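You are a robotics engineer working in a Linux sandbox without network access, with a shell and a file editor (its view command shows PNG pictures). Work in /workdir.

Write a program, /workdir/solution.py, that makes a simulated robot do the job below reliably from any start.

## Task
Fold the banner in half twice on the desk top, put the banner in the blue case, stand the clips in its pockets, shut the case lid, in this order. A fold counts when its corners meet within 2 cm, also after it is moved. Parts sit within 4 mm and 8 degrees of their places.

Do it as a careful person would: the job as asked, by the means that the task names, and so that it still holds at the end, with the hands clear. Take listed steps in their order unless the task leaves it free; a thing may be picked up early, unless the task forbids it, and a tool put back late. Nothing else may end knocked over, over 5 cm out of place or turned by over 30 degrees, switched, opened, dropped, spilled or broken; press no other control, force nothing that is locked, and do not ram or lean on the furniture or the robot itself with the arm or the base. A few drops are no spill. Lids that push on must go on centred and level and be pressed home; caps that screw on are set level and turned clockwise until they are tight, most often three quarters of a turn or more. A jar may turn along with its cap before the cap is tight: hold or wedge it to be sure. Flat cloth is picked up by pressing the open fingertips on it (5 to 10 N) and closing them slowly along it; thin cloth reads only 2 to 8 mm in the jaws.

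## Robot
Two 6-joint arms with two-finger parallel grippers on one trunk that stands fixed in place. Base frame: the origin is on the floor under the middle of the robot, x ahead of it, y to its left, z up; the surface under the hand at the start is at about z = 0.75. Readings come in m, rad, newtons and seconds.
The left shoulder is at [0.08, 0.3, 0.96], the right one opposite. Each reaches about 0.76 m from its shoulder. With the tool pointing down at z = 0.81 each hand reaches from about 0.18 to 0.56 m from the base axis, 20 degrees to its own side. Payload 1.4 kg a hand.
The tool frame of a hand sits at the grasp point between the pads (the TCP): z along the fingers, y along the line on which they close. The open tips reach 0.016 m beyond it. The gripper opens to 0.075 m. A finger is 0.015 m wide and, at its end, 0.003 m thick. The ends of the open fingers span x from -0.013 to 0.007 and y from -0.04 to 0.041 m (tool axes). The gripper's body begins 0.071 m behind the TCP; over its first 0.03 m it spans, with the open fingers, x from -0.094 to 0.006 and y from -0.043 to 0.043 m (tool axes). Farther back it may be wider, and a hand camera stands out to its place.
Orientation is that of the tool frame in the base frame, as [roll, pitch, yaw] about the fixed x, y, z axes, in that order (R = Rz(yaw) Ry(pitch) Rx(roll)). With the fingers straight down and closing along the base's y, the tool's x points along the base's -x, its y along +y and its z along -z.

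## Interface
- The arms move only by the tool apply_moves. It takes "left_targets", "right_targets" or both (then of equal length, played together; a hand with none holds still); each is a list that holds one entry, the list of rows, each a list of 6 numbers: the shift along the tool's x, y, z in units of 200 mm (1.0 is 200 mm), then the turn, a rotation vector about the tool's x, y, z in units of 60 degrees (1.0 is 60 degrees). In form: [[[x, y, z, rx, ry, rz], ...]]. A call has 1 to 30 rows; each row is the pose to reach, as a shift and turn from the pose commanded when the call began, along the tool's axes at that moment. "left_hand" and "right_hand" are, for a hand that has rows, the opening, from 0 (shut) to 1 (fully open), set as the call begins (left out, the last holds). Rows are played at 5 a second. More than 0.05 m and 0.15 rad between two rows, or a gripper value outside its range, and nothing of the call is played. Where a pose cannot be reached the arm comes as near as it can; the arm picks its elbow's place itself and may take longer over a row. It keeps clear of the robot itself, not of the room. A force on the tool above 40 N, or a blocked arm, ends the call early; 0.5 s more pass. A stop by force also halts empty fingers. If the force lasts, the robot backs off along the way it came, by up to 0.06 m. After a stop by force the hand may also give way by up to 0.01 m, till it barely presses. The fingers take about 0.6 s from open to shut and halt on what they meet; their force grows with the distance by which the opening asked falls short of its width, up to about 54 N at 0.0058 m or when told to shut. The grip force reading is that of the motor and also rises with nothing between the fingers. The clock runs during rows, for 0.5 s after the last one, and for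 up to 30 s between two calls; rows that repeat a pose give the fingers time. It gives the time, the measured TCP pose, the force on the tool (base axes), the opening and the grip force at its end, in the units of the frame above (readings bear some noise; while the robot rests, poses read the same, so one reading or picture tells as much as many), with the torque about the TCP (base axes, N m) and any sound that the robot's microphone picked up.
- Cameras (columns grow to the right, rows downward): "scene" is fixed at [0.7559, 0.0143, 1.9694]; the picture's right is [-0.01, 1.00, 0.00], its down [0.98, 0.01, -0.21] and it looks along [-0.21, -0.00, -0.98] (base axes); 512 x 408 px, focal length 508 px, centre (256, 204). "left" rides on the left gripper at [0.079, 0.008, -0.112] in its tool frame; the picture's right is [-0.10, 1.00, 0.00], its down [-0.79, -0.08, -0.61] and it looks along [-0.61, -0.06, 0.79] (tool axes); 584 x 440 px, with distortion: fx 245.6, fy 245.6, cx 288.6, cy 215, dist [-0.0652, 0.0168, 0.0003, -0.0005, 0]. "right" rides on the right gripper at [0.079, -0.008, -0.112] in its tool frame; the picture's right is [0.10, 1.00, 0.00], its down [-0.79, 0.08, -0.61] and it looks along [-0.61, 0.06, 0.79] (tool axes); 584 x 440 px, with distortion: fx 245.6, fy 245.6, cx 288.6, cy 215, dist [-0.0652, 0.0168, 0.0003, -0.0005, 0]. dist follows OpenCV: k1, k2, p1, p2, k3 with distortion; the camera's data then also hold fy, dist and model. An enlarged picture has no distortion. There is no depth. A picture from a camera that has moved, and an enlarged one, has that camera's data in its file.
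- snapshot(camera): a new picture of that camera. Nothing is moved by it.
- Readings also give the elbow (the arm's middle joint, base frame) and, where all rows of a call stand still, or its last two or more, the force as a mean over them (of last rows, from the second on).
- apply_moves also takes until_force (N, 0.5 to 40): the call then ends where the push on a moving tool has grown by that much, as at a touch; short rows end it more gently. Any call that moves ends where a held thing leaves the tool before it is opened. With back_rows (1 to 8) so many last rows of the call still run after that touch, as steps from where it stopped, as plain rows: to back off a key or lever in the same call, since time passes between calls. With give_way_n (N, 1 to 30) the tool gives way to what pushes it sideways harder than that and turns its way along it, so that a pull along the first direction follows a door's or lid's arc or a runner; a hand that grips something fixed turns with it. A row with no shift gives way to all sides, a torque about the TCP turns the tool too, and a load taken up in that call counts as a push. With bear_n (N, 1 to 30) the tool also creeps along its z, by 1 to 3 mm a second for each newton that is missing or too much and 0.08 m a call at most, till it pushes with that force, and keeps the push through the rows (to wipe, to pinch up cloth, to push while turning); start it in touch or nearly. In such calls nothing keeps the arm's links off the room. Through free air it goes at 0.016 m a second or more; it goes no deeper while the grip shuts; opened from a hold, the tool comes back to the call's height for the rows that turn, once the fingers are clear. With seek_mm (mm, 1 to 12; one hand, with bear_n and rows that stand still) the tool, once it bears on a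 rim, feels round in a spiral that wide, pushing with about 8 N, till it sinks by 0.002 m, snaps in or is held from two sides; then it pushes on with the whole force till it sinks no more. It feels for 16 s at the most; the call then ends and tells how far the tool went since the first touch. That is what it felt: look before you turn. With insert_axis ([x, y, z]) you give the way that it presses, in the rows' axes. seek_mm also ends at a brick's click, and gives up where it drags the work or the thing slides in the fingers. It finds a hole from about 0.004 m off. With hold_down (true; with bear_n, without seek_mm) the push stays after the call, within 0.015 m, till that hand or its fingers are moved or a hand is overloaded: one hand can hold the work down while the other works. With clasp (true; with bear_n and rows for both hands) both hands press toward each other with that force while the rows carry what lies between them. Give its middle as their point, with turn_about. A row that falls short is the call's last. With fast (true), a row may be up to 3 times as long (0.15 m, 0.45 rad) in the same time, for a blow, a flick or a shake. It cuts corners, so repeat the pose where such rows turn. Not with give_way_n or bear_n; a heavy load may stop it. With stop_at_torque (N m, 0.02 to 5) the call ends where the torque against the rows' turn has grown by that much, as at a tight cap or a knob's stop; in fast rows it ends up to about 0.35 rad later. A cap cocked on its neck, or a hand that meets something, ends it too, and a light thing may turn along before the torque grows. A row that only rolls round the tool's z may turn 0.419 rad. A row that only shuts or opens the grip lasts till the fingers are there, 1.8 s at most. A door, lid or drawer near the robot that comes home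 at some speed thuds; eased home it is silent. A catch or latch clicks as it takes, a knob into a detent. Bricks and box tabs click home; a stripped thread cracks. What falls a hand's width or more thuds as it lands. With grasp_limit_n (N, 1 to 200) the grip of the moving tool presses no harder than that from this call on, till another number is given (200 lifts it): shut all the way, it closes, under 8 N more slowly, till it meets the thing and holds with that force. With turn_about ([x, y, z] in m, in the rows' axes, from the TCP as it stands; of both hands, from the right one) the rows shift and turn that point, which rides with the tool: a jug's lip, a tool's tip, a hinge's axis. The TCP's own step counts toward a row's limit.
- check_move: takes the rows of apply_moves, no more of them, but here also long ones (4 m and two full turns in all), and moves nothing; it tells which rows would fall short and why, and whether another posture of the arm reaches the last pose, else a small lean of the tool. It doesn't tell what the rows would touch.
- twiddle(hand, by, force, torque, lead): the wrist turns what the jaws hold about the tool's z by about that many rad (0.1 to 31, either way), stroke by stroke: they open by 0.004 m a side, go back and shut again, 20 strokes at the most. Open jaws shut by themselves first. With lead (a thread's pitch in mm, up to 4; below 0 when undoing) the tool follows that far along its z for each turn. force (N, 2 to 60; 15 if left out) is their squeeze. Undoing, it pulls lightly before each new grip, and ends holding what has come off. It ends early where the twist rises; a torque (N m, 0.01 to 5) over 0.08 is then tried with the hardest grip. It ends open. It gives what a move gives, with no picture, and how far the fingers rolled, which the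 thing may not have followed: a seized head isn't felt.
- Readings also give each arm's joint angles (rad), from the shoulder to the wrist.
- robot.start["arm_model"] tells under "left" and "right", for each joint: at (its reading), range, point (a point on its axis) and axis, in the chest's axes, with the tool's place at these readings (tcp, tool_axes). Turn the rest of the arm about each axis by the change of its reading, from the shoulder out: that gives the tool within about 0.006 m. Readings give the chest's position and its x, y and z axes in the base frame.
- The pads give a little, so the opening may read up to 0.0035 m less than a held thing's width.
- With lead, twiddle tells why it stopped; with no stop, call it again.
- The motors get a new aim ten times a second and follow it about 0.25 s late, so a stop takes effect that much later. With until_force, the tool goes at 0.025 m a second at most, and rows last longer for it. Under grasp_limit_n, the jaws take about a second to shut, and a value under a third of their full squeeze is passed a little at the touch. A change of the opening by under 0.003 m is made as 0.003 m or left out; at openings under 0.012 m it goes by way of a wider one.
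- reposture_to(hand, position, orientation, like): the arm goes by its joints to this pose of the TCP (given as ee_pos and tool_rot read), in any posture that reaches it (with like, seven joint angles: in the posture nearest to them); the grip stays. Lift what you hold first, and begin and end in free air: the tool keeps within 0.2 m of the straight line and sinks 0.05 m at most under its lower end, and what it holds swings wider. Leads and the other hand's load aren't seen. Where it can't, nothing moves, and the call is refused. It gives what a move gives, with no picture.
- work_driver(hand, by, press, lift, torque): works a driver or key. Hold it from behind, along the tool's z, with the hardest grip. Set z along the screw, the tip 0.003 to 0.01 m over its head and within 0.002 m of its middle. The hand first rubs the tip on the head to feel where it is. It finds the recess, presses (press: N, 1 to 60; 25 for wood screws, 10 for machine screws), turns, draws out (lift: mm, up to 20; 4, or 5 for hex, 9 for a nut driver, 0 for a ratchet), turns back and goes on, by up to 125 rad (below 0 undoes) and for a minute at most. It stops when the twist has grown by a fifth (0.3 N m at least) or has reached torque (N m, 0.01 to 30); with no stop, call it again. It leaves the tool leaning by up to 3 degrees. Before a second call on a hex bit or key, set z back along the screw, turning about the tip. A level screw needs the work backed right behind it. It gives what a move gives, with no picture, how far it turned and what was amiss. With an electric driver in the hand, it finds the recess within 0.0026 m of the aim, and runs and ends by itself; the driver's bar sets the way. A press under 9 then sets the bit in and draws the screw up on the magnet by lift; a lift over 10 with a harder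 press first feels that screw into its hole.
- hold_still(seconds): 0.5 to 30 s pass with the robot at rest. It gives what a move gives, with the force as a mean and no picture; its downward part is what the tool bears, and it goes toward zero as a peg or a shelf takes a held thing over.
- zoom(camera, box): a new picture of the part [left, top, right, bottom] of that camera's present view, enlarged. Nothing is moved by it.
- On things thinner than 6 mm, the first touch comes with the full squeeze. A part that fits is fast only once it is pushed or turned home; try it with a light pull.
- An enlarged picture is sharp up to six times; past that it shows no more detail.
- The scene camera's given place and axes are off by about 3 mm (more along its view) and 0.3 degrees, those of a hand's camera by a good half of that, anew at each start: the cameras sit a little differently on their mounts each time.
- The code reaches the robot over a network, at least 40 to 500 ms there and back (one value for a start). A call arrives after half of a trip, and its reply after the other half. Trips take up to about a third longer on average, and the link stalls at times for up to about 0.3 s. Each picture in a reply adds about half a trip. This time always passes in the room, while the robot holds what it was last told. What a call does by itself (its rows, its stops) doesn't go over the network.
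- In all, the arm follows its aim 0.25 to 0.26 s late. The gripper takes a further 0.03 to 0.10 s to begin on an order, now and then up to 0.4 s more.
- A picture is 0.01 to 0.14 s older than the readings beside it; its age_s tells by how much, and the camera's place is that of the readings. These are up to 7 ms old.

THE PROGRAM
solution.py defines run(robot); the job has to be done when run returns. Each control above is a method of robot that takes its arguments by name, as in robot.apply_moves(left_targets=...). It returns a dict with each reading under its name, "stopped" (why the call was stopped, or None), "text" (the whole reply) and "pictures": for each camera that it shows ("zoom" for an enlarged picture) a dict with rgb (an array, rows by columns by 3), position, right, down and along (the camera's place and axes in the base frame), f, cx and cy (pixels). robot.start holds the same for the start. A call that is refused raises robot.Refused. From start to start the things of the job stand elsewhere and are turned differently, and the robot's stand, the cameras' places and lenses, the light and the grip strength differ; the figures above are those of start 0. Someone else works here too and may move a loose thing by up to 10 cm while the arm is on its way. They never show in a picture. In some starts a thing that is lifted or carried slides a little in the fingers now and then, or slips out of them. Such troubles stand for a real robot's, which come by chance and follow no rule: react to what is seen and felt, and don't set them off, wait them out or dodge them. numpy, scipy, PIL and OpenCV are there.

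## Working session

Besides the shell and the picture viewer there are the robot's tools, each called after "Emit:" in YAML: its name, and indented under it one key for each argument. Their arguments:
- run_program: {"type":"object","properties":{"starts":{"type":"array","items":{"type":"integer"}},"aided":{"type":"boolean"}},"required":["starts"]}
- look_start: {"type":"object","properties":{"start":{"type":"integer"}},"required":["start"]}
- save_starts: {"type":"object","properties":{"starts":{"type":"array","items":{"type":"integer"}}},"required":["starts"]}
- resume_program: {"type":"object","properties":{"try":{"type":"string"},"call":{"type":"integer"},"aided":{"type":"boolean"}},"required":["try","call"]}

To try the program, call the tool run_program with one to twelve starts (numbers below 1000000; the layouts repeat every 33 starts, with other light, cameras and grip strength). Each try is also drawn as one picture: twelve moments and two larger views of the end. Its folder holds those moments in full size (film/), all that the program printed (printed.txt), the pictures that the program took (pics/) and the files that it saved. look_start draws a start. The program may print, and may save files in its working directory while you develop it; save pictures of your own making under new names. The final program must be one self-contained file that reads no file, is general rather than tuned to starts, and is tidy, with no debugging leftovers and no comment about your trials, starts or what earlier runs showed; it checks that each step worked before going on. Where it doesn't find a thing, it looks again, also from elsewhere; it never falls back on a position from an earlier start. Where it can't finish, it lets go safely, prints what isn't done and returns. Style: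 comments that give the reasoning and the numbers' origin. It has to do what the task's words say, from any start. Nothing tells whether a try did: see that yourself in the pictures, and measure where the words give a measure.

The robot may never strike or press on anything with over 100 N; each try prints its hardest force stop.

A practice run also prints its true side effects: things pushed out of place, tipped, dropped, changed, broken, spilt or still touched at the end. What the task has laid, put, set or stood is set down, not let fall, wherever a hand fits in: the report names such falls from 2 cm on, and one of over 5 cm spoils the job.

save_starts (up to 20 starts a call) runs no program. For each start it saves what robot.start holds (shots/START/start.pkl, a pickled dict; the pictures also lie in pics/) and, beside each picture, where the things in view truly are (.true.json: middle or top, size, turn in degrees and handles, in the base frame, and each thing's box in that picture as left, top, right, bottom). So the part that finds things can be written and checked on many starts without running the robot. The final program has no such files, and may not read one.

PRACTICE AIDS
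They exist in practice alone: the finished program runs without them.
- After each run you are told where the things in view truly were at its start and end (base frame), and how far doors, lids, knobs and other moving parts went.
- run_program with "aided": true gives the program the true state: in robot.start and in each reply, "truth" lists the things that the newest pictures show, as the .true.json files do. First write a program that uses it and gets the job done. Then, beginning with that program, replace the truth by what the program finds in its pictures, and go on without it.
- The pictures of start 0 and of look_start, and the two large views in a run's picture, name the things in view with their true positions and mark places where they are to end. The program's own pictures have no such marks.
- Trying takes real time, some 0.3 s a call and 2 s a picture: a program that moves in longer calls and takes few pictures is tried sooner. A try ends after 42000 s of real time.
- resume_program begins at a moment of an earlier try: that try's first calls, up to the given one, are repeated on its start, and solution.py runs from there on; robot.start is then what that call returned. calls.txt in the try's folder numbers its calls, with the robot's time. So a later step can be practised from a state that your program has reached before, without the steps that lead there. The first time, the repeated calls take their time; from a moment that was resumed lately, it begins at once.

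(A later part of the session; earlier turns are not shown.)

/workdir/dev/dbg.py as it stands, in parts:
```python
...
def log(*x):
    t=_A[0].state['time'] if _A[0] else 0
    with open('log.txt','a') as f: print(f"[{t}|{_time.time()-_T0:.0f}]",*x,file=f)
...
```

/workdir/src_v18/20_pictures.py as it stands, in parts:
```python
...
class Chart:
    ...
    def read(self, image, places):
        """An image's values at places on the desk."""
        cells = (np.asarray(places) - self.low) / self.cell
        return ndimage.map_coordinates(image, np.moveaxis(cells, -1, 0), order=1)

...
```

```bash
cd /workdir; sed -n 1,163p src/30_bannerview.py; sed -n 110,180p src/40_eyes.py; grep -n "log(\|dbg_" src/35* src/45*
```

```text
# ---------------------------------------------------------------------------------------------
# Seeing the banner
# ---------------------------------------------------------------------------------------------

LONG, SHORT = 0.42, 0.297  # the banner's sides, measured where it lay flat
PRINTED = 0.07  # the share of print in the banner's middle measures over 0.16 on its front and under 0.02 on its back


class Tip:
    """A pointed place of the banner's outline, with the two edges that leave it."""

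    def __init__(self, place, edges, index=0):
        self.place, self.edges, self.index = place, edges, index
        self.inward = unit(edges[0] + edges[1])
        self.angle = float(np.arccos(np.clip(edges[0] @ edges[1], -1, 1)))
        self.lack = 0.0  # by how much the cloth falls short of it

    @classmethod
    def square(cls, place, inward):
        return cls(place, [heading(bearing(inward) + side * np.pi / 4) for side in (-1, 1)])

    @classmethod
    def side(cls, place, inward):
        """A place on a straight edge."""
        tip = cls(place, [-across(inward), across(inward)])
        tip.inward = inward
        return tip


class BannerView:
    """The banner's outline on the desk and the tips of that outline, from one picture."""

    def __init__(self, camera, low, high, height=0.002):
        self.camera = camera
        self.chart = chart = Chart(low, high, height)
        self.tint = camera.sample(np.where(camera.hidden, 0, purpleness(camera.rgb)), chart.points)
        self.hidden = cv2.dilate(camera.sample(camera.hidden.astype(np.uint8), chart.points, 1), disc(4))
        self.hidden[[0, 1, -2, -1]] = self.hidden[:, [0, 1, -2, -1]] = 1
        ground = cv2.morphologyEx((self.tint > 0.3).astype(np.uint8), cv2.MORPH_OPEN, disc(1))
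        # The print is too pale to tell from the floor by itself, but it is never far from the ground colour.
        mask = ground | (cv2.morphologyEx(ground, cv2.MORPH_CLOSE, disc(11)) & (self.tint > 0.06))
        labels, count = ndimage.label(ndimage.binary_fill_holes(cv2.morphologyEx(mask, cv2.MORPH_CLOSE, disc(2))))
        sizes = np.bincount(labels.ravel(), minlength=2)[1:]
        self.mask = labels == 1 + sizes.argmax()
        self.area = sizes.max() * chart.cell**2
        self.found = self.area > 4e-4
        self.tips, self.line = [], np.zeros((0, 2))
        if self.found:
            self.middle = chart.points[self.mask][:, :2].mean(0)
            self.line = self._even(chart.outline(self.mask))
            self.seen = chart.read(self.hidden, self.line) == 0
            self.tips = self._find_tips()

    @staticmethod
    def _even(line):
        """The outline smoothed and with one point for each millimetre."""
        line = ndimage.gaussian_filter1d(line, 1.5, axis=0, mode="wrap")
        line = np.vstack([line, line[:1]])
        run = np.append(0, np.cumsum(np.linalg.norm(np.diff(line, axis=0), axis=1)))
        steps = np.arange(0, run[-1], 0.001)
        return np.column_stack([np.interp(steps, run, line[:, k]) for k in (0, 1)])

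    def _find_tips(self):
        line = self.line
        ahead, behind = np.roll(line, -18, 0) - line, np.roll(line, 18, 0) - line
        opening = (np.arctan2(behind[:, 1], behind[:, 0]) - np.arctan2(ahead[:, 1], ahead[:, 0])) % (2 * np.pi)
        sharpest = (opening == ndimage.minimum_filter1d(opening, 31, mode="wrap")) & (opening < np.radians(140))
        return [self._tip_at(index) for index in np.flatnonzero(sharpest & self.seen)]

    def _tip_at(self, index):
        sides = [self.line[(index + sign * np.arange(5, 26)) % len(self.line)] for sign in (1, -1)]
        edges = [unit(side[10:].mean(0) - side[:10].mean(0)) for side in sides]
        tip = Tip(self.line[index], edges, index)
        if tip.angle > np.radians(150):
            tip.inward = across(unit(edges[0] - edges[1]))
        return tip

    def tip_toward(self, direction):
        """The place of the outline that sticks out farthest in a direction."""
        index = int(np.argmax(self.line @ direction))
        return min([tip for tip in self.tips if norm(tip.place - self.line[index]) < 0.012] or [self._tip_at(index)],
                   key=lambda tip: tip.angle)

    def straight(self, index, steps):
        """A point of the line that fits the outline these steps on from an index, and its direction."""
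        part = self.line[(index + steps) % len(self.line)]
        way = np.linalg.svd(part - part.mean(0), full_matrices=False)[2][0]
        return part.mean(0), way * np.sign(way @ (part[-1] - part[0]))

    def corner_toward(self, direction):
        """The corner farthest in a direction, placed where its two edges would meet even if it is turned in."""
        corner = self.tip_toward(direction)
        for _ in range(2):
            (first, onward), (second, back) = (self.straight(corner.index, sign * np.arange(28, 86)) for sign in (1, -1))
            if abs(onward @ back) < 0.9:
                place = first + onward * np.linalg.solve(np.column_stack([onward, -back]), second - first)[0]
                gaps = np.linalg.norm(self.line - place, axis=1)
                corner = Tip(place, [onward, back], int(gaps.argmin()))
                corner.lack = max(0.0, -cv2.pointPolygonTest(self.line.astype(np.float32), tuple(map(float, place)), True))
        return corner

    def along_edge(self, corner, sign, distance):
        """The place on the outline that far from a corner, counterclockwise if the sign is 1."""
        order = (corner.index + sign * np.arange(len(self.line))) % len(self.line)
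        index = order[np.argmax(np.linalg.norm(self.line[order] - corner.place, axis=1) >= distance)]
        return Tip.side(self.line[index], across(self.straight(index, np.arange(-22, 41) * sign)[1] * sign))

    def printed(self, lane, aheads, lefts):
        """The share of the banner that shows print in this part of a lane."""
        local = lane.local(self.chart.points[..., :2] - lane.origin)
        part = (cv2.erode(self.mask.astype(np.uint8), disc(4)) > 0) & (self.hidden == 0)
        for axis, (low, high) in enumerate((aheads, lefts)):
            part &= (low < local[..., axis]) & (local[..., axis] < high)
        return (self.tint[part] < 0.3).sum() / (part.sum() + 100)


class Lane:
    """A strip of the desk along which the banner is drawn out; its trailing edge comes to rest at the origin."""

    def __init__(self, origin, slant, cost=0.0):
        self.origin, self.slant, self.cost = np.array(origin), slant, cost
        self.ahead, self.left = heading(slant), across(heading(slant))

    @classmethod
    def behind(cls, tips):
        """The lane that starts at an end of the banner, given as its left and right tip."""
        return cls((tips[0].place + tips[1].place) / 2, bearing(tips[0].place - tips[1].place) - np.pi / 2)

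    def point(self, ahead, left=0.0):
        return self.origin + ahead * self.ahead + left * self.left

    def local(self, way):
        return np.stack([way @ self.ahead, way @ self.left], -1)

    def sides(self, ahead, width):
        """The places that far ahead on the left and the right edge of a cloth in the lane."""
        return [Tip.side(self.point(ahead, side * width / 2), -side * self.left) for side in (1, -1)]

    def ends(self, depth, left=0.0):
        """The places on the far and the near edge of a cloth in the lane."""
        return [Tip.side(self.point(depth, left), -self.ahead), Tip.side(self.point(0, left), self.ahead)]


class Sheet(Lane):
    """The banner as a lane of about the given slant that starts between its two near corners."""

    def __init__(self, view, slant):
        way = Lane([0, 0], slant)
        self.view, self.near = view, [view.corner_toward(0.8 * side * way.left - way.ahead) for side in (1, -1)]
        lane = Lane.behind(self.near)
        super().__init__(lane.origin, lane.slant)
        self.width = norm(self.near[0].place - self.near[1].place)
        local = self.local(view.line - self.origin)
        self.extent = np.ptp(local, axis=0)
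        # The depth in each of five strips, which a layer that sticks out adds to.
        strips = [local[abs(local[:, 1] - share * self.width) < 0.06 * self.width, 0] for share in (0.4, 0.2, 0, -0.2, -0.4)]
        self.depths = np.array([np.ptp(strip) if len(strip) else 0.0 for strip in strips])
        self.depth = float(np.median(self.depths))
        log('sheet', mm(self.origin), round(self.slant, 2), 'w', mm(self.width), 'd', mm(self.depths), 'ext', mm(self.extent), 'corners', [(mm(c.lack), round(np.degrees(c.angle))) for c in self.near], 'A', round(view.area, 3))

    def shows_front(self):
        return self.view.printed(self, (0.08, 0.22), (-0.1, 0.1)) > PRINTED


    def case_from(self, hand, camera):
        """The case's origin and axes as they are to a hand, from its picture; None if the case isn't made out."""
        point, camera = self.arms.pose(hand)[0], copy(camera)
        camera.hidden = camera.hidden | covered(camera.rgb)
        change, _, match = self.register(camera, point, [0.006] * 3 + [0.02] * 3, (14, 8, 4, 3))
        log('  case from hand', mm(change[:3]), np.degrees(change[3:]).round(1), round(match, 2))
        # The hand truly is elsewhere by that change, so to the hand the case seems off the other way.
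        back = turn(-change[3:])
        origin = point + back @ (at(self.case.place, 0) - point - change[:3])
        return (origin, back @ yawed(self.case.yaw)) if match > 0.45 else None

    def desk(self, low, high):
        """An enlarged picture of a part of the desk."""
        return self.without_lid(self.scene(box_corners(at(low, 0), at(high, 0.03))))

    def without_lid(self, camera):
        """The picture with the lid masked, whose purple label and orange tab are like banner and clips."""
        mask = camera.hidden.astype(np.uint8)
        for length, half in ((LID_LENGTH, CASE_HALF), (TAB_END + 0.015, TAB_HALF + 0.015)):
            spots = product(np.linspace(0, length, 7), np.linspace(-half, half, 7), (-0.005, 0.005))
            points = np.array([self.case.on_lid(*spot) for spot in spots])
            in_view = (points - camera.position) @ camera.axes[:, 2] > 0.35 * np.linalg.norm(points - camera.position, axis=1)
            if in_view.any():
                fill_hull(mask, camera.pixels(points[in_view]))
        camera.hidden = mask > 0
        return camera

    def banner(self, camera=None):
        """The banner as it lies on the desk to the left of the case."""
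        low, high = self.first_case.place + [-0.21, 0.1], self.first_case.place + [0.36, 0.84]
        return BannerView(camera or self.desk(low, high), low, high)

    def banner_near(self, hand, place, height, reach=0.13):
        """The banner round a place, as that hand's camera shows it."""
        view = BannerView(self.without_lid(self.from_hand(hand)), place - reach, place + reach, height)
        dbg_near(view, hand)
        return view

    def clips(self, camera=None):
        """The clips on the desk to the left of the case."""
        low, high = self.first_case.place + [-0.2, 0.14], self.first_case.place + [0.42, 0.95]
        camera = camera or self.desk(low, high)
        clips = [clip for place, mask in orange_patches(camera) if ((low < place) & (place < high)).all() for clip in fit_clips(camera, mask)]
        log('clips', [(mm(c.place), round(np.degrees(c.yaw)), round(c.match, 2)) for c in clips])
        return [clip for clip in clips if clip.match > 0.25]

    def clips_at_case(self, served):
        """The pockets in which a clip is seated, and the other clips in the case and before it.

        For the pockets that have been given a clip, served tells whether the hand's camera showed it seated.
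        That is the closer look, and the only one where the parked arm is in the scene camera's way.
        """
        case = self.case
        camera = self.desk(*np.sort(case.point([[-0.18, -0.16, 0], [0.1, 0.16, 0]])[:, :2], 0))
        due = {pocket: Clip(*case.point([POCKET_X, pocket, 0])[:2], case.yaw + np.pi / 2, CASE_FLOOR) for pocket in POCKET_YS}
        veiled = [pocket for pocket in served if camera.sample(camera.hidden.astype(np.uint8), due[pocket].corners()[None]).any()]
        filled, astray = [pocket for pocket in veiled if served[pocket]], [due[pocket] for pocket in veiled if not served[pocket]]
        for place, mask in orange_patches(camera):
            pocket = min(POCKET_YS, key=lambda pocket: norm(place - due[pocket].place))
            at_pocket = norm(place - due[pocket].place) < 0.025
            if at_pocket and pocket in veiled:
                continue
            if at_pocket and (seated_in(camera, at(case.place, 0), yawed(case.yaw), pocket) or served.get(pocket)):
                filled.append(pocket)
            elif abs(case.local(at(place, 0))[1]) < 0.14:
                astray.append(fit_clip(camera, mask, CASE_FLOOR))
        log('clips at case', filled, 'veiled', veiled, [(mm(self.case.local(at(c.place, 0))[:2] - [POCKET_X, 0]), round(np.degrees(c.yaw)), round(c.match, 2)) for c in astray])
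        return filled, astray
src/35_clipview.py:88:    log('  seated', pocket, (off[:2] * 1000).round(1), round(np.degrees(off[2])), round(match, 2))
src/45_calibration.py:70:        log('cal scene', (change[:3]*1000).round(1), np.degrees(change[3:]).round(2), round(found, 2))
src/45_calibration.py:84:            log('cal', hand, (change[:3]*1000).round(1), np.degrees(change[3:]+guess[3:]).round(2), round(found, 2))
src/45_calibration.py:96:        log('cal clips', len(clips), (change[:3]*1000).round(1), np.degrees(change[3:]).round(2), round(found, 2))
```

```bash
cd /workdir; python3 - <<'EOF'
import re,glob
for d in sorted(glob.glob('runs/05[1345]_start*'))+sorted(glob.glob('runs/048_start*')):
    try: L=open(d+'/log.txt').read().splitlines()
    except: continue
    out=[];ori=None
    for l in L:
        t=l[1:l.find('.')]
        m=re.search(r'TRUE (\d):\S+ (\d):',l)
        if m: ori=m[1]+m[2]
        if re.search(r'\] plan \(',l): out.append(f'| {t} o{ori}')
        m=re.search(r'FOLD1 true (\d+) (\w)',l)
        if m: out.append(f'{m[1]}{m[2]}')
        if 'FOLD1 not laid' in l: out.append('nl')
        m=re.search(r'keel rid(\d).*seen \[(-?\d+),(-?\d+)\]',l)
        if m: out.append(f'r{m[1]}:{m[3]}')
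        m=re.search(r'RIDGE (\d) not held',l)
        if m: out.append(f'X{m[1]}')
        m=re.search(r'keel (right|left) .*\] \[([\d.]+), ([\d.]+)\]',l)
        if m: out.append(m[1][0].upper()+f"{1000*float(m[3] if m[1]=='right' else m[2]):.1f}")
        m=re.search(r'FOLD2 \d+ tail \S+ (\d+)',l)
        if m: out.append(f'<F2={m[1]}>')
        m=re.search(r'FOLD3 true (\d+) (\w)',l)
        if m: out.append(f'<<{m[1]}{m[2]}>>')
    if sum(o.startswith('|') for o in out)>1: print(d[5:8],d[14:],' '.join(out))
EOF
```

```text
051 90 | 308 o12 38F | 417 o03 nl | 561 o03 nl | 655 o12 nl
053 105 | 244 o03 14T r0:26 r1:38 R2.7 L1.9 <F2=19> | 877 o03 6T r0:36 X1 6T r0:33 X1 6T r0:32 X1 15F
053 108 | 237 o12 8T r0:35 r1:36 R2.9 L2.7 <F2=14> | 675 o12 6T r0:33 r1:38 R3.2 L2.5 <F2=9> <<6T>>
053 111 | 340 o12 5T r0:34 r1:38 R3.2 L2.3 <F2=10> | 843 o12 74T r0:24 X1 75T r0:36 r1:42 R2.7 L1.9 <F2=13> <<13T>>
053 112 | 1067 o12 nl | 1204 o12 4T r0:17 X1
053 115 | 331 o12 12T X0 11T X0 7T X0 7T | 943 o12 9T X0 9T X0 9T X0 10T
053 119 | 319 o03 13T r0:32 r1:41 R2.9 L2.1 <F2=15> | 876 o03 13T r0:21 X1 20F r0:26 X1 22F r0:23 X1 24F
053 99 | 256 o12 11T r0:31 r1:38 R3.3 L2.3 <F2=12> | 841 o12 6T r0:34 r1:42 R11.6 13F r0:26 r1:35 R12.2 18F r0:31 X1 22F
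054 134 | 255 o12 8T r0:21 r0:41 X1 11T r0:48 X1 3T r0:40 X1 4T | 867 o12 16T r0:27 X1 15T r0:34 r1:36 R10.8 11F r0:9 r0:19 X1 7F
054 135 | 321 o03 6T r0:36 r1:40 R11.9 11T r0:6 r0:7 X1 18F r0:35 X1 23F | 721 o03 8T r0:46 r1:49 R2.6 L2.3 | 1106 o03 14F
054 142 | 297 o12 6T r0:21 r0:33 r1:36 R12.6 10F r0:24 r0:45 r1:77 4T | 880 o30 4T r0:23 r0:30 X1 2T r0:32 X1 2T r0:30 X1 3T
054 148 | 241 o12 8T r0:39 X1 9T r0:43 X1 11T r0:42 X1 16F | 741 o12 8T X0 5T r0:32 r1:38 R2.3 4T r0:50 r1:89 3T
054 149 | 309 o03 6T r0:34 X1 4T r0:39 r1:40 R2.2 2T r0:50 r1:63 8T | 645 o03 5T r0:39 r1:42 R2.7 L1.9 <F2=39>
054 156 | 373 o12 nl | 854 o03
054 157 | 426 o03 5T r0:29 r1:34 R2.9 L2.0 | 1147 o03 8T r0:32 r1:40 R2.9 L2.3
054 158 | 394 o03 12F | 678 o03 6T r0:29 r1:35 R2.7 L2.1 <F2=14> <<5T>>
055 178 | 590 o03 nl | 670 o12 10T r0:17 r0:28
055 180 | 486 o03 nl | 755 o03
055 181 | 231 o12 8T r0:26 r1:36 R2.8 L1.8 <F2=51> <<39F>> | 722 o30
055 182 | 289 o12 14F | 742 o12
055 189 | 378 o12 nl | 516 o03 7T r0:20 r0:31 L2.0 X1 10T r0:22 r0:30 L2.7 r1:39 R2.3 26F
055 190 | 375 o03 13F | 686 o03 18T
048 42 | 232 o12 9T R3.0 L1.9 <<29F>> | 649 o21 27F | 731 o30 8T R2.6 L1.9 <<12T>>
048 43 | 616 o12 19F | 782 o03 43F | 862 o12 26F
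048 45 | 379 o03 10T R2.7 L2.1 <<14F>> | 815 o21 11T R2.9 L2.5
048 46 | 296 o12 17F | 659 o12 17T R2.1 L2.3 <<71F>>
048 48 | 370 o12 23F | 455 o03 14F
048 50 | 218 o12 10T R1.9 | 714 o12 5T R1.9
048 53 | 306 o12 28F | 599 o30 6T R1.6 | 1028 o21 41T
048 57 | 356 o12 68F | 777 o12 2T R0.0
048 58 | 294 o12 28F | 592 o03 11T R2.2
048 62 | 275 o12 11T R2.1 | 682 o03 13T R3.2 L2.3 <<5T>>
```

```bash
cd /workdir; ls; wc -l src/*.py; cat dev/b.sh; cat dev/e26.py; cat dev/dbg.py
```

```text
__pycache__
dev
old
pics
rig
runs
shots
solution.py
src
src_v1
src_v10
src_v11
src_v12
src_v13
src_v14
src_v15
src_v16
src_v17
src_v18
src_v2
src_v3
src_v4
src_v5
src_v6
src_v7
src_v8
src_v9
start0
v
   431 src/10_motion.py
   109 src/20_pictures.py
   132 src/25_fitting.py
    72 src/27_models.py
   193 src/30_bannerview.py
    89 src/35_clipview.py
   178 src/40_eyes.py
   122 src/45_calibration.py
   127 src/48_crew.py
   333 src/50_cloth.py
   320 src/55_spread.py
   333 src/60_fold.py
    96 src/65_stow.py
   283 src/70_clips.py
   106 src/80_lid.py
    31 src/90_run.py
  2955 total
#!/bin/bash
cd /workdir; cat src/*.py dev/dbg.py dev/$1.py > solution.py; python3 -m py_compile solution.py && echo built
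def main(robot):
    CAP[0]=760
    _job(robot)
_job=run
import time as _time, pickle as _pickle
_T0=_time.time()
_A=[None]
def log(*x):
    t=_A[0].state['time'] if _A[0] else 0
    with open('log.txt','a') as f: print(f"[{t}|{_time.time()-_T0:.0f}]",*x,file=f)
def thing(r,name): return [t for t in r.get('truth',[]) if t['name']==name]
def show(a,tag,hands=HANDS):
    _A[0]=a
    for h in hands:
        p,R=a.pose(h)
        log(tag,h[0],p.round(3),'err',np.round((p-a.aim[h][0])*1000).astype(int),np.round(np.degrees(turn_between(a.aim[h][1],R))).astype(int),'F',a.state[h+'_force'],'gap',a.gap(h),(a.state['stopped'] or '')[:90])
def mm(v): return str(np.round(np.asarray(v)*1000).astype(int).tolist()).replace(' ','')
def corners(r):
    t=thing(r,'banner')
    return np.array(t[0]['own_corners']) if t else None
def ban(r,tag=''):
    t=thing(r,'banner')
    if t:
        C=np.array(t[0]['own_corners'])
        log('  ban',tag,mm(C-[0,0,.75]),t[0].get('lies_open'),mm(t[0]['top_z']-.75),mm([norm(C[i]-C[(i+1)%4]) for i in range(4)])); return C
def hung(s,tag,hand='left'):
    s.eyes.robot.snapshot(camera='scene'); C=corners(s.eyes.robot.last)
    if C is not None and tag in('single','taut'): log('  ',tag,[mm(np.linalg.norm(C-fingertips(s.arms.pose(h)),axis=1)/10) for h in ([hand] if tag=='single' else HANDS)])
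    elif C is not None: log('  ',tag,mm((C-s.arms.pose(hand)[0])/10),mm([norm(C[i]-C[(i+1)%4]) for i in range(4)]))
def proj0(c,p):
    d=np.array(p)-c['position']; z=d@c['along']
    return np.array([c['cx']+c['f']*(d@c['right'])/z,c['cy']+c['f']*(d@c['down'])/z])
def zoom_at(robot,c,p,half):
    u=proj0(c,p); r=half*c['f']/((np.array(p)-c['position'])@c['along'])
    box=[max(0,int(u[0]-r)),max(0,int(u[1]-r)),min(512,int(u[0]+r)),min(408,int(u[1]+r))]
    return robot.zoom(camera='scene',box=box)
def lean(hand,p,yaw=None,tmin=0.0,room=0.2):
    o=outward(hand,p)
    for t in np.arange(tmin,1.5,0.05):
        R=tool(o if yaw is None else yaw,t,o)
        if joint_room(hand,np.array(p),R)>room: return np.array(p),R
    log('unreachable',hand,p); return np.array(p),tool(o if yaw is None else yaw,0.6,o)
import re as _re
CAP=[400]
class TimeUp(BaseException): pass
class Spy:
    "keeps the truth of the last picture"
    def __init__(s,r): s.r=r; s.start=r.start; s.last=r.start; s.Refused=r.Refused; s.n=0; s.t=0; s.ex=''
    def __getattr__(s,k):
        f=getattr(s.r,k)
        def g(*a,**kw):
            out=f(*a,**kw); s.n+=1
            s.t=out.get('time',getattr(s,'t',0))
            if out.get('pictures'): s.last=out
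            for t in out.get('truth') or []:
                if t['name']=='blue case':
                    c=np.array([*t['centre'][:2],t['yaw']*.002]); o=vars(s).setdefault('c0',c)
                    if norm(c-o)>.004: s.c0=c; log('CASE MOVED',mm(c[:2]-o[:2]),round((c[2]-o[2])/.002))
            if out.get('stopped'): log('STOP',out['stopped'].split(';')[0].replace('stopped in ','').replace('the force on the tool passed its limit at','FORCE')[:70],*([] if 'left the tool' in out['stopped'] else [(out[h+'_ee_pos'],out[h+'_force'],np.round(out[h+'_joint angles'],2).tolist(),len(kw.get(h+'_targets',[[]])[0]),np.round(kw.get(h+'_targets',[[[0]]])[0][-1],2).tolist()) for h in HANDS if h+' hand' in out['stopped']]))
            if k not in('snapshot','zoom'):
                ex=[l for l in out.get('text','').splitlines() if l.strip() and not _re.match(r'(time|left_|right_|chest|stopped)',l) and 'stopped in row' not in l and 'joints allow' not in l and 'stops so far' not in l]
                if ex and ' '.join(ex)!=getattr(s,'ex',''): s.ex=' '.join(ex); log('TEXT',s.n,s.ex[:330])
            if s.t>CAP[0]: raise TimeUp()
            return out
        return g
def run(robot):
    import traceback
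    try: main(Spy(robot))
    except TimeUp: log('TIME UP')
    except Exception: log(traceback.format_exc()[-900:])
_N=[0]
def save_view(v,label=''):
    im=np.ascontiguousarray(v.camera.sample(v.camera.rgb,v.chart.points)[...,::-1])
    px=lambda p:tuple(int(round(x)) for x in ((p-v.chart.low)/v.chart.cell)[::-1])
    if v.found:
        for p in v.line[::3]: cv2.circle(im,px(p),0,(0,255,0),-1)
        for t in v.tips:
            col=(0,255,255)
            for e in t.edges: cv2.line(im,px(t.place),px(t.place+e*0.02),col,1)
            cv2.putText(im,f'{np.degrees(t.angle):.0f}',px(t.place-0.016*t.inward),0,0.6,col,2)
    cv2.putText(im,label+f' A={v.area:.3f}',(3,im.shape[0]-8),0,0.7,(255,255,255),2)
    _N[0]+=1; cv2.imwrite(f'view{_N[0]:02d}.jpg',im)
CK={}
def checkpoint(tag,a,e,extra=None):
    A={k:v for k,v in vars(a).items() if k!='robot'}; A['state']={k:v for k,v in a.state.items() if k not in('pictures','truth')}
    E={k:v for k,v in vars(e).items() if k not in('robot','arms','overview','case','first_case')}
    ov=dict(vars(e.overview)); ov['rgb']=e.overview.rgb.shape
    _pickle.dump(dict(n=a.robot.n,A=A,E=E,ov=ov,case=vars(e.case),first=vars(e.first_case),extra=extra,t=a.robot.t),open(f'ck_{tag}.pkl','wb'))
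    log('checkpoint',tag,a.robot.n)
def restore(robot):
    import base64
    cks=[_pickle.loads(base64.b64decode(v)) for v in CK.values()]
    c=min(cks,key=lambda c:abs(c['t']-robot.start['time'])); log('restored',c['n'],c['t'],robot.start['time'])
    def mk(cls,d): o=cls.__new__(cls); vars(o).update(d); return o
    a=mk(Arms,{'shift':{h:np.zeros(3) for h in HANDS},'clicks':0,'adrift':set(),**c['A']}); a.robot=robot; e=mk(Eyes,c['E']); e.robot,e.arms=robot,a
    e.overview=mk(Camera,c['ov']); e.overview.rgb=np.zeros(c['ov']['rgb'],np.uint8); e.case=mk(Case,c['case']); e.first_case=mk(Case,c['first'])
    robot.n=c['n']; _A[0]=a; robot.extra=c['extra']
    return a,e
def begin(robot):
    if CK and robot.start.get('time',1)>0: return restore(robot)
    a=Arms(robot); _A[0]=a; e=Eyes(robot,a)
    a.follow({k:[(a.aim[k][0]+[0,0,0.04],a.aim[k][1]),PARKED[k]] for k in HANDS},speed=0.4)
    Crew(a,e).locate_case(); calibrate(e); checkpoint('cal',a,e)
    return a,e
def start_no():
    import os,re
    return os.getcwd()
def which(robot):
    "layout number from the truth"
    b=thing(robot.start,'banner')[0]['own_corners'][0]
    return min(LAYOUTS,key=lambda k:norm(np.array(LAYOUTS[k])-b))
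def tclips(robot): log('  true',[(t['centre'],t['yaw'],t['tilt']) for t in robot.last.get('truth',[]) if 'clip' in t['name'] or t['name']=='blue case'])
LAYOUTS={0: [0.41, 0.13, 0.774], 1: [0.371, 0.095, 0.752], 2: [0.264, 0.204, 0.766], 3: [0.355, 0.111, 0.76], 4: [0.384, 0.037, 0.776], 5: [0.43, -0.028, 0.779], 6: [0.461, 0.215, 0.751], 7: [0.455, 0.172, 0.764], 8: [0.339, 0.218, 0.768], 9: [0.455, 0.103, 0.768], 10: [0.451, 0.269, 0.766], 11: [0.374, 0.198, 0.764], 12: [0.416, 0.285, 0.763], 13: [0.463, 0.358, 0.768], 14: [0.434, 0.213, 0.751], 15: [0.409, 0.361, 0.765], 16: [0.43, -0.039, 0.76], 17: [0.359, 0.042, 0.765], 18: [0.434, 0.183, 0.754], 19: [0.412, 0.157, 0.77], 20: [0.351, 0.272, 0.754], 21: [0.394, 0.184, 0.766], 22: [0.449, 0.252, 0.764], 23: [0.359, 0.181, 0.765], 24: [0.354, 0.311, 0.776], 25: [0.341, 0.253, 0.765], 26: [0.44, 0.336, 0.768], 27: [0.438, 0.376, 0.759], 28: [0.355, 0.179, 0.762], 29: [0.404, -0.034, 0.76], 30: [0.4, 0.203, 0.773], 31: [0.424, 0.162, 0.751], 32: [0.388, 0.235, 0.758]}
def dbg_view(v,s): save_view(v); ban(s.eyes.robot.last)
def dbg_hung(s,*a): hung(s,*a)
_V={}
def dbg_near(v,hand): _V[hand]=v
def dbg_corner(ex,c,hand):
    v=_V[hand]
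    log('  corner',hand[0],'exp',mm(ex.place),'got',c and (mm(c.place-ex.place),mm(c.missing)))
    im=np.ascontiguousarray(v.camera.sample(v.camera.rgb,v.chart.points)[...,::-1])
    px=lambda p:tuple(int(round(x)) for x in ((p-v.chart.low)/v.chart.cell)[::-1])
    if v.found:
        for p in v.line[v.seen][::3]: cv2.circle(im,px(p),0,(0,255,0),-1)
    cv2.circle(im,px(ex.place),2,(255,255,0),-1)
    if c: cv2.circle(im,px(c.place),2,(0,0,255),-1)
    _N[0]+=1; cv2.imwrite(f'corner{_N[0]:02d}.jpg',im)
def dbg_pinch(s,ps,tag):
    a=s.arms
    for p in ps:
        q,R=a.pose(p.hand); t=fingertips((q,R))-fingertips(p.pose(0))
        p.note=(getattr(p,'note','') if tag!='press' else '')+f" {tag} {1000*t[:2]@p.closing:.0f},{1000*t[:2]@across(p.closing):.0f},{1000*t[2]:.0f}"
        if tag=='up': log('pinch',p.hand[0],mm(p.tip.place),f'ang {np.degrees(p.tip.angle):.0f} yaw {np.degrees(p.yaw):.0f} tilt {p.tilt:.1f} askew {np.degrees(np.arccos(min(1,p.closing@p.tip.inward))):.0f}',p.note,'gap',a.gap(p.hand))
        if tag=='up': s.eyes.robot.snapshot(camera=p.hand)
def inlane(C,lane): return mm([[*lane.local(c[:2]-lane.origin),c[2]-.75] for c in C])
def dbg_release(s,tag,lane,places):
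    a=s.arms
    if tag in('down','open','pinched'):
        for h in HANDS:
            if stride(a.aim[h],PARKED[h])>.01: s.eyes.robot.snapshot(camera=h)
    C=corners(s.eyes.robot.last)
    if tag=='down': log('  tips',[(inlane([fingertips(a.pose(h))],lane),places and mm(lane.local(fingertips(a.pose(h))[:2]-places[h])),round(np.degrees(yaw_of(a.pose(h)[1])-lane.slant)),round(float(np.arccos(-a.pose(h)[1][2,2])),2)) for h in HANDS])
    if C is not None: log('  ',tag,inlane(C,lane))
def truth_now(s):
    s.eyes.robot.snapshot(camera='scene'); return corners(s.eyes.robot.last)
def dbg_halves(s,tag,lane):
    C=truth_now(s)
    if C is None: return
    m=(fingertips(s.arms.pose('left'))+fingertips(s.arms.pose('right')))/2
    log('  ',tag,mm([[*lane.local((c-m)[:2]),(c-m)[2]] for c in C]),'span',mm(s.span()))
def dbg_single(s,hand,lane):
    C=truth_now(s); s.eyes.robot.snapshot(camera=hand)
    if C is None: return
    m=fingertips(s.arms.pose(hand)); log('   hung1',mm([[*lane.local((c-m)[:2]),(c-m)[2]] for c in C]),'gap',s.arms.gap(hand))
def dbg_fold(s,n,lane):
    C=corners(s.eyes.robot.last)
    if C is None: return True
    if n==1:
        i=np.argsort(C[:,:2]@lane.left); e=[]
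        for k in (i[2:],i[:2]):
            k=k[np.argsort(C[k,2])]; e.append(C[k[1]]-C[k[0]])
        worst=max(map(norm,e)); log('FOLD1 true',mm(worst),'top-bottom l,r',[mm([*lane.local(x[:2]),x[2]]) for x in e],inlane(C,lane))
    else:
        worst=max(norm(p-q) for p in C for q in C); log('FOLD%d true'%n,mm(worst),inlane(C,lane))
    checkpoint(f'fold{n}',s.arms,s.eyes,(lane.origin,lane.slant))
    s.worst=worst
    if n<3:
        save_view(lane.view,f"{s.arms.state['time']:.0f} F{n} {1000*worst:.0f}")
        for k in ([0,1] if n==1 else [int(lane.near[1].place[0]<lane.near[0].place[0])]): shot2(s.eyes,lane.near[k],f'{s.arms.state["time"]:.0f} F{n} {1000*worst:.0f}')
    return worst<(.06 if n==1 else .09)
def dbg_pocket(s,pocket):
    T=s.eyes.robot.last.get('truth',[]); c=[t for t in T if t['name']=='blue case']
    cl=[t for t in T if 'clip' in t['name']]
    if cl:
        q=s.arms.pose('right')[0]; t=min(cl,key=lambda t:norm(np.array(t['centre'])-q))
        o=np.array(c[0]['centre'][:2]) if c else s.case.place
        log('    true',mm(np.array(t['centre'])-[o[0]+POCKET_X,o[1]+pocket,.769]),t['yaw'],t['tilt'],c and (c[0]['centre'][:2],c[0]['yaw']),'F',s.arms.state['right_force'])
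def dbg_steps(s,pocket,steps):
    if not getattr(s,'stepwise',False): yield steps; return
    for part in (steps[:2],steps[2:3],steps[3:4],steps[4:]):
        yield part
        if part[-1] is not steps[-1]: s.eyes.robot.snapshot(camera='right'); dbg_pocket(s,pocket)
def dbg_lid(s,tag,shift):
    s.eyes.robot.snapshot(camera='right'); a=s.arms
    log('lid',tag,'shift',mm(shift),'err',mm(a.pose('right')[0]-a.aim['right'][0]),'gap',a.gap('right'),a.state['right_force'],[(t['name'],t.get('now'),t.get('centre')) for t in s.eyes.robot.last.get('truth',[]) if t['name'] in('case lid','blue case')])
def dbg_seated(s,pocket):
    cam=s.eyes.from_hand('right'); case=s.eyes.case_from('right',cam); dbg_pocket(s,pocket)
    if case: seated_in(cam,*case,pocket)
_K=[0]
def shot(e,hand,p,r,tag):
    "zoomed picture round p with the true corners drawn in"
    robot=e.robot
    if hand=='scene':
        cam=e.scene(box_corners(np.array(p)-[r,r,0],np.array(p)+[r,r,0.01]))
    else:
        a=e.arms; c0=e.from_hand(hand); u=np.clip(c0.pixels(np.array(p)),r,[584-r,440-r])
        cam=Camera(robot.zoom(camera=hand,box=[int(u[0]-r),int(u[1]-r),int(u[0]+r),int(u[1]+r)])['pictures']['zoom'])
        (ra,rx),(pt,ax)=a.reading(hand),a.pose(hand)
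        cam=cam.moved(np.append(pt-ra,turn_between(rx,ax)),ra); cam=cam.moved((e.mount_error[hand].reshape(2,3)@ax.T).ravel(),pt)
    im=np.clip(cam.rgb[...,::-1]*1.4,0,255).astype(np.uint8).copy(); C=ban(robot.last,tag)
    for c in ([] if C is None else C):
        u,v=(tuple(int(x) for x in np.clip(cam.pixels(q),-999,1999)) for q in (c,at(c,0))); cv2.circle(im,u,3,(0,0,255),-1); cv2.line(im,u,v,(0,255,0),1)
    cv2.putText(im,tag,(3,22),0,.7,(0,255,255),2); _K[0]+=1; cv2.imwrite(f'shot{_K[0]:02d}.jpg',im); return C
def shot2(e,t,tag):
    global log
    keep,log=log,lambda *x:None
    try: shot(e,'scene',at(t.place+0.025*t.inward,0),0.06,tag)
    finally: log=keep
def dbg_view(v,s): save_view(v,f"{s.arms.state['time']:.0f}")
def dbg_sheet(s,sheet):
    C=corners(s.eyes.robot.last)
    if C is None or sheet.view.area<.06: return
    i=np.argsort(C[:,:2]@sheet.ahead); out=[]
    for k in (i[:2],i[2:]):
        for j in k[np.argsort(-C[k,:2]@sheet.left)]: out.append(f'{j}:'+mm([*sheet.local(C[j,:2]-sheet.origin),C[j,2]-.75]))
    log('  TRUE',' '.join(out))
def dbg_enough(s,sheet,turns): return turns>=getattr(s,'enough',9) and s.is_open(sheet)
def dbg_keel(s,tag,strip):
    o=strip.point(0.1); cam=s.eyes.scene(box_corners(at(o,0)-[.17,.25,0],at(o,0)+[.17,.25,.01])); C=corners(s.eyes.robot.last)
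    _K[0]+=1; im=np.clip(cam.rgb[...,::-1]*1.3,0,255).astype(np.uint8).copy(); cv2.putText(im,tag,(3,22),0,.7,(0,255,255),2); cv2.imwrite(f'shot{_K[0]:02d}.jpg',im)
    if C is not None: log('  keel',tag,inlane(C,strip),[s.arms.gap(h) for h in HANDS])
def dbg_hover(s,hand):
    s.eyes.robot.snapshot(camera=hand)

def dbg_fold(s,n,lane,*size):
    if not lane: log('FOLD%d not laid'%n); return
    C=corners(s.eyes.robot.last); worst=-.001; neat=size and lane.is_neat(*size)
    if C is not None and n==1:
        i=np.argsort(C[:,:2]@lane.left); e=[]
        for k in (i[2:],i[:2]):
            k=k[np.argsort(C[k,2])]; e.append(C[k[1]]-C[k[0]])
        worst=max(map(norm,e)); log('FOLD1 true',mm(worst),neat,'top-bottom l,r',[mm([*lane.local(x[:2]),x[2]]) for x in e],inlane(C,lane))
    elif C is not None:
        worst=max(norm(p-q) for p in C for q in C); log('FOLD%d true'%n,mm(worst),neat,inlane(C,lane))
    checkpoint(f'fold{n}_{s.arms.robot.n}',s.arms,s.eyes,(lane.origin,lane.slant))
    if n<3: save_view(lane.view,f"{s.arms.state['time']:.0f} F{n} {1000*worst:.0f}")

def dbg_print(p): return [round(float(p.view.printed(p,(a,a+.04),(-.06,.06))),2) for a in (0,.04,.08,.12,.16)]
_ai=Arms.__init__
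def _ai2(s,r): _A[0]=None; _ai(s,r); _A[0]=s
Arms.__init__=_ai2
_f1=Folder.fold_once
def _f2(s,k): checkpoint(f'flat_{s.arms.robot.n}',s.arms,s.eyes); return _f1(s,k)
Folder.fold_once=_f2
_sc=ClipHands.stand_clips
def _sc2(s): checkpoint('stowed',s.arms,s.eyes); _sc(s); checkpoint('clips',s.arms,s.eyes)
ClipHands.stand_clips=_sc2


def dbg_slide(s,ps):
    for p in ps:
        if p.scoop and len(ps)==1 and p.tip.angle>3:
            t=fingertips(s.arms.pose(p.hand))-fingertips(p.pose(0)); p.note+=f" {1000*(t[:2]@p.closing+s.arms.gap(p.hand)/2-p.opening/2):.0f}"
def dbg_spread(s,tag,lane):
    C=corners(s.eyes.robot.last)
    if C is not None: log('  ',tag,mm(max(norm(p-q) for p in C for q in C)),inlane(C,lane))

_tr=Folder.take_ridge
def _tr2(s,k):
    r=_tr(s,k); dbg_keel(s,k.hand,k.ridge); return r
Folder.take_ridge=_tr2

def dbg_stowed(s):
    c=s.case; shot(s.eyes,'scene',c.point([-.03,.085,.006]),.05,'stowed')

def dbg_light(s,hands):
    a=s.arms
    if not all(s.holds(h,PINCHED) for h in hands): return ''
    a.grip(dict.fromkeys(hands,0.0),grasp_limit_n=4,wait=2,despite=(LOST,)); g=[a.gap(h) for h in hands]
    a.grip(dict.fromkeys(hands,0.0),grasp_limit_n=30,despite=(LOST,)); return f'light {g} again {[a.gap(h) for h in hands]}'
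LIGHT=[False]
def dbg_nip(s,ps,tag):
    a=s.arms
    for p in ps:
        t=a.pose(p.hand)[0]-a.aim[p.hand][0]
        p.note=getattr(p,'note','')+f" {tag} {1000*t[:2]@p.closing:.0f},{1000*t[:2]@across(p.closing):.0f},{1000*t[2]:.0f}"
        if tag=='risen' and (LIGHT[0] or len(ps)==1): s.eyes.robot.snapshot(camera=p.hand)
        if tag!='risen':
            log('pleat',p.hand[0],mm(p.tip.place),f'yaw {np.degrees(p.yaw):.0f} tilt {p.tilt:.1f}',p.note,'gap',a.gap(p.hand)); p.note=''
            if LIGHT[0] or len(ps)==1: s.eyes.robot.snapshot(camera=p.hand)
    if tag=='nipped' and LIGHT[0]: log('  ',dbg_light(s,[p.hand for p in ps]))
def _lit(f):
    def g(s,*k):
        LIGHT[0]=True
        try: return f(s,*k)
        finally: LIGHT[0]=False
    return g
Folder.fold_once=_lit(Folder.fold_once); Spreader.unfold=_lit(Spreader.unfold)


def dbg_close(s,hand,tag):
    im=s.eyes.robot.zoom(camera=hand,box=[199,105,379,249])['pictures']['zoom']['rgb']
    im=np.clip(im[::-1,::-1,::-1]*1.35,0,255).astype(np.uint8); cv2.imwrite(f"close_{s.arms.state['time']:06.1f}_{hand[0]}_{tag}.jpg",im)
def dbg_ridge(s,edge,strip,widths):
    if not strip: log('RIDGE',edge,'not held'); return
    C=corners(s.eyes.robot.last); log('  keel rid'+str(edge),C is not None and inlane(C,strip),[0,0],'seen',mm(widths-strip.widths()))
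    save_view(strip.view,f"{s.arms.state['time']:.0f} ridge{edge}")
def dbg_hover(s,hand): dbg_close(s,hand,'h')
CLOSE=[False]
_dp=dbg_pinch
def dbg_pinch(s,ps,tag):
    _dp(s,ps,tag)
    if CLOSE[0]: dbg_close(s,'left',tag)
def dbg_nip(s,ps,tag):
    a=s.arms
    for p in ps:
        t=a.pose(p.hand)[0]-a.aim[p.hand][0]
        p.note=getattr(p,'note','')+f" {tag} {1000*t[:2]@p.closing:.0f},{1000*t[:2]@across(p.closing):.0f},{1000*t[2]:.0f}"
        if tag!='risen':
            log('pleat',p.hand[0],mm(p.tip.place),f'yaw {np.degrees(p.yaw):.0f} tilt {p.tilt:.1f}',mm([p.opening,p.stroke]),p.note,'gap',a.gap(p.hand),dbg_light(s,[p.hand]) if CLOSE[0] else ''); p.note=''
        if LIGHT[0] and tag=='risen' or CLOSE[0]: dbg_close(s,p.hand,tag)
_pl=ClothHands.pleat
def _pl2(s,ps):
    CLOSE[0]=len(ps)==1 and ps[0].tip.inward[0]>0
    try: return _pl(s,ps)
    finally: CLOSE[0]=False
ClothHands.pleat=_pl2
_hv=ClothHands.hover
def _hv2(s,ps):
    r=_hv(s,ps)
    if CLOSE[0]: dbg_close(s,'left','hover')
    return r
ClothHands.hover=_hv2

def dbg_light(s,hands): return ''
```

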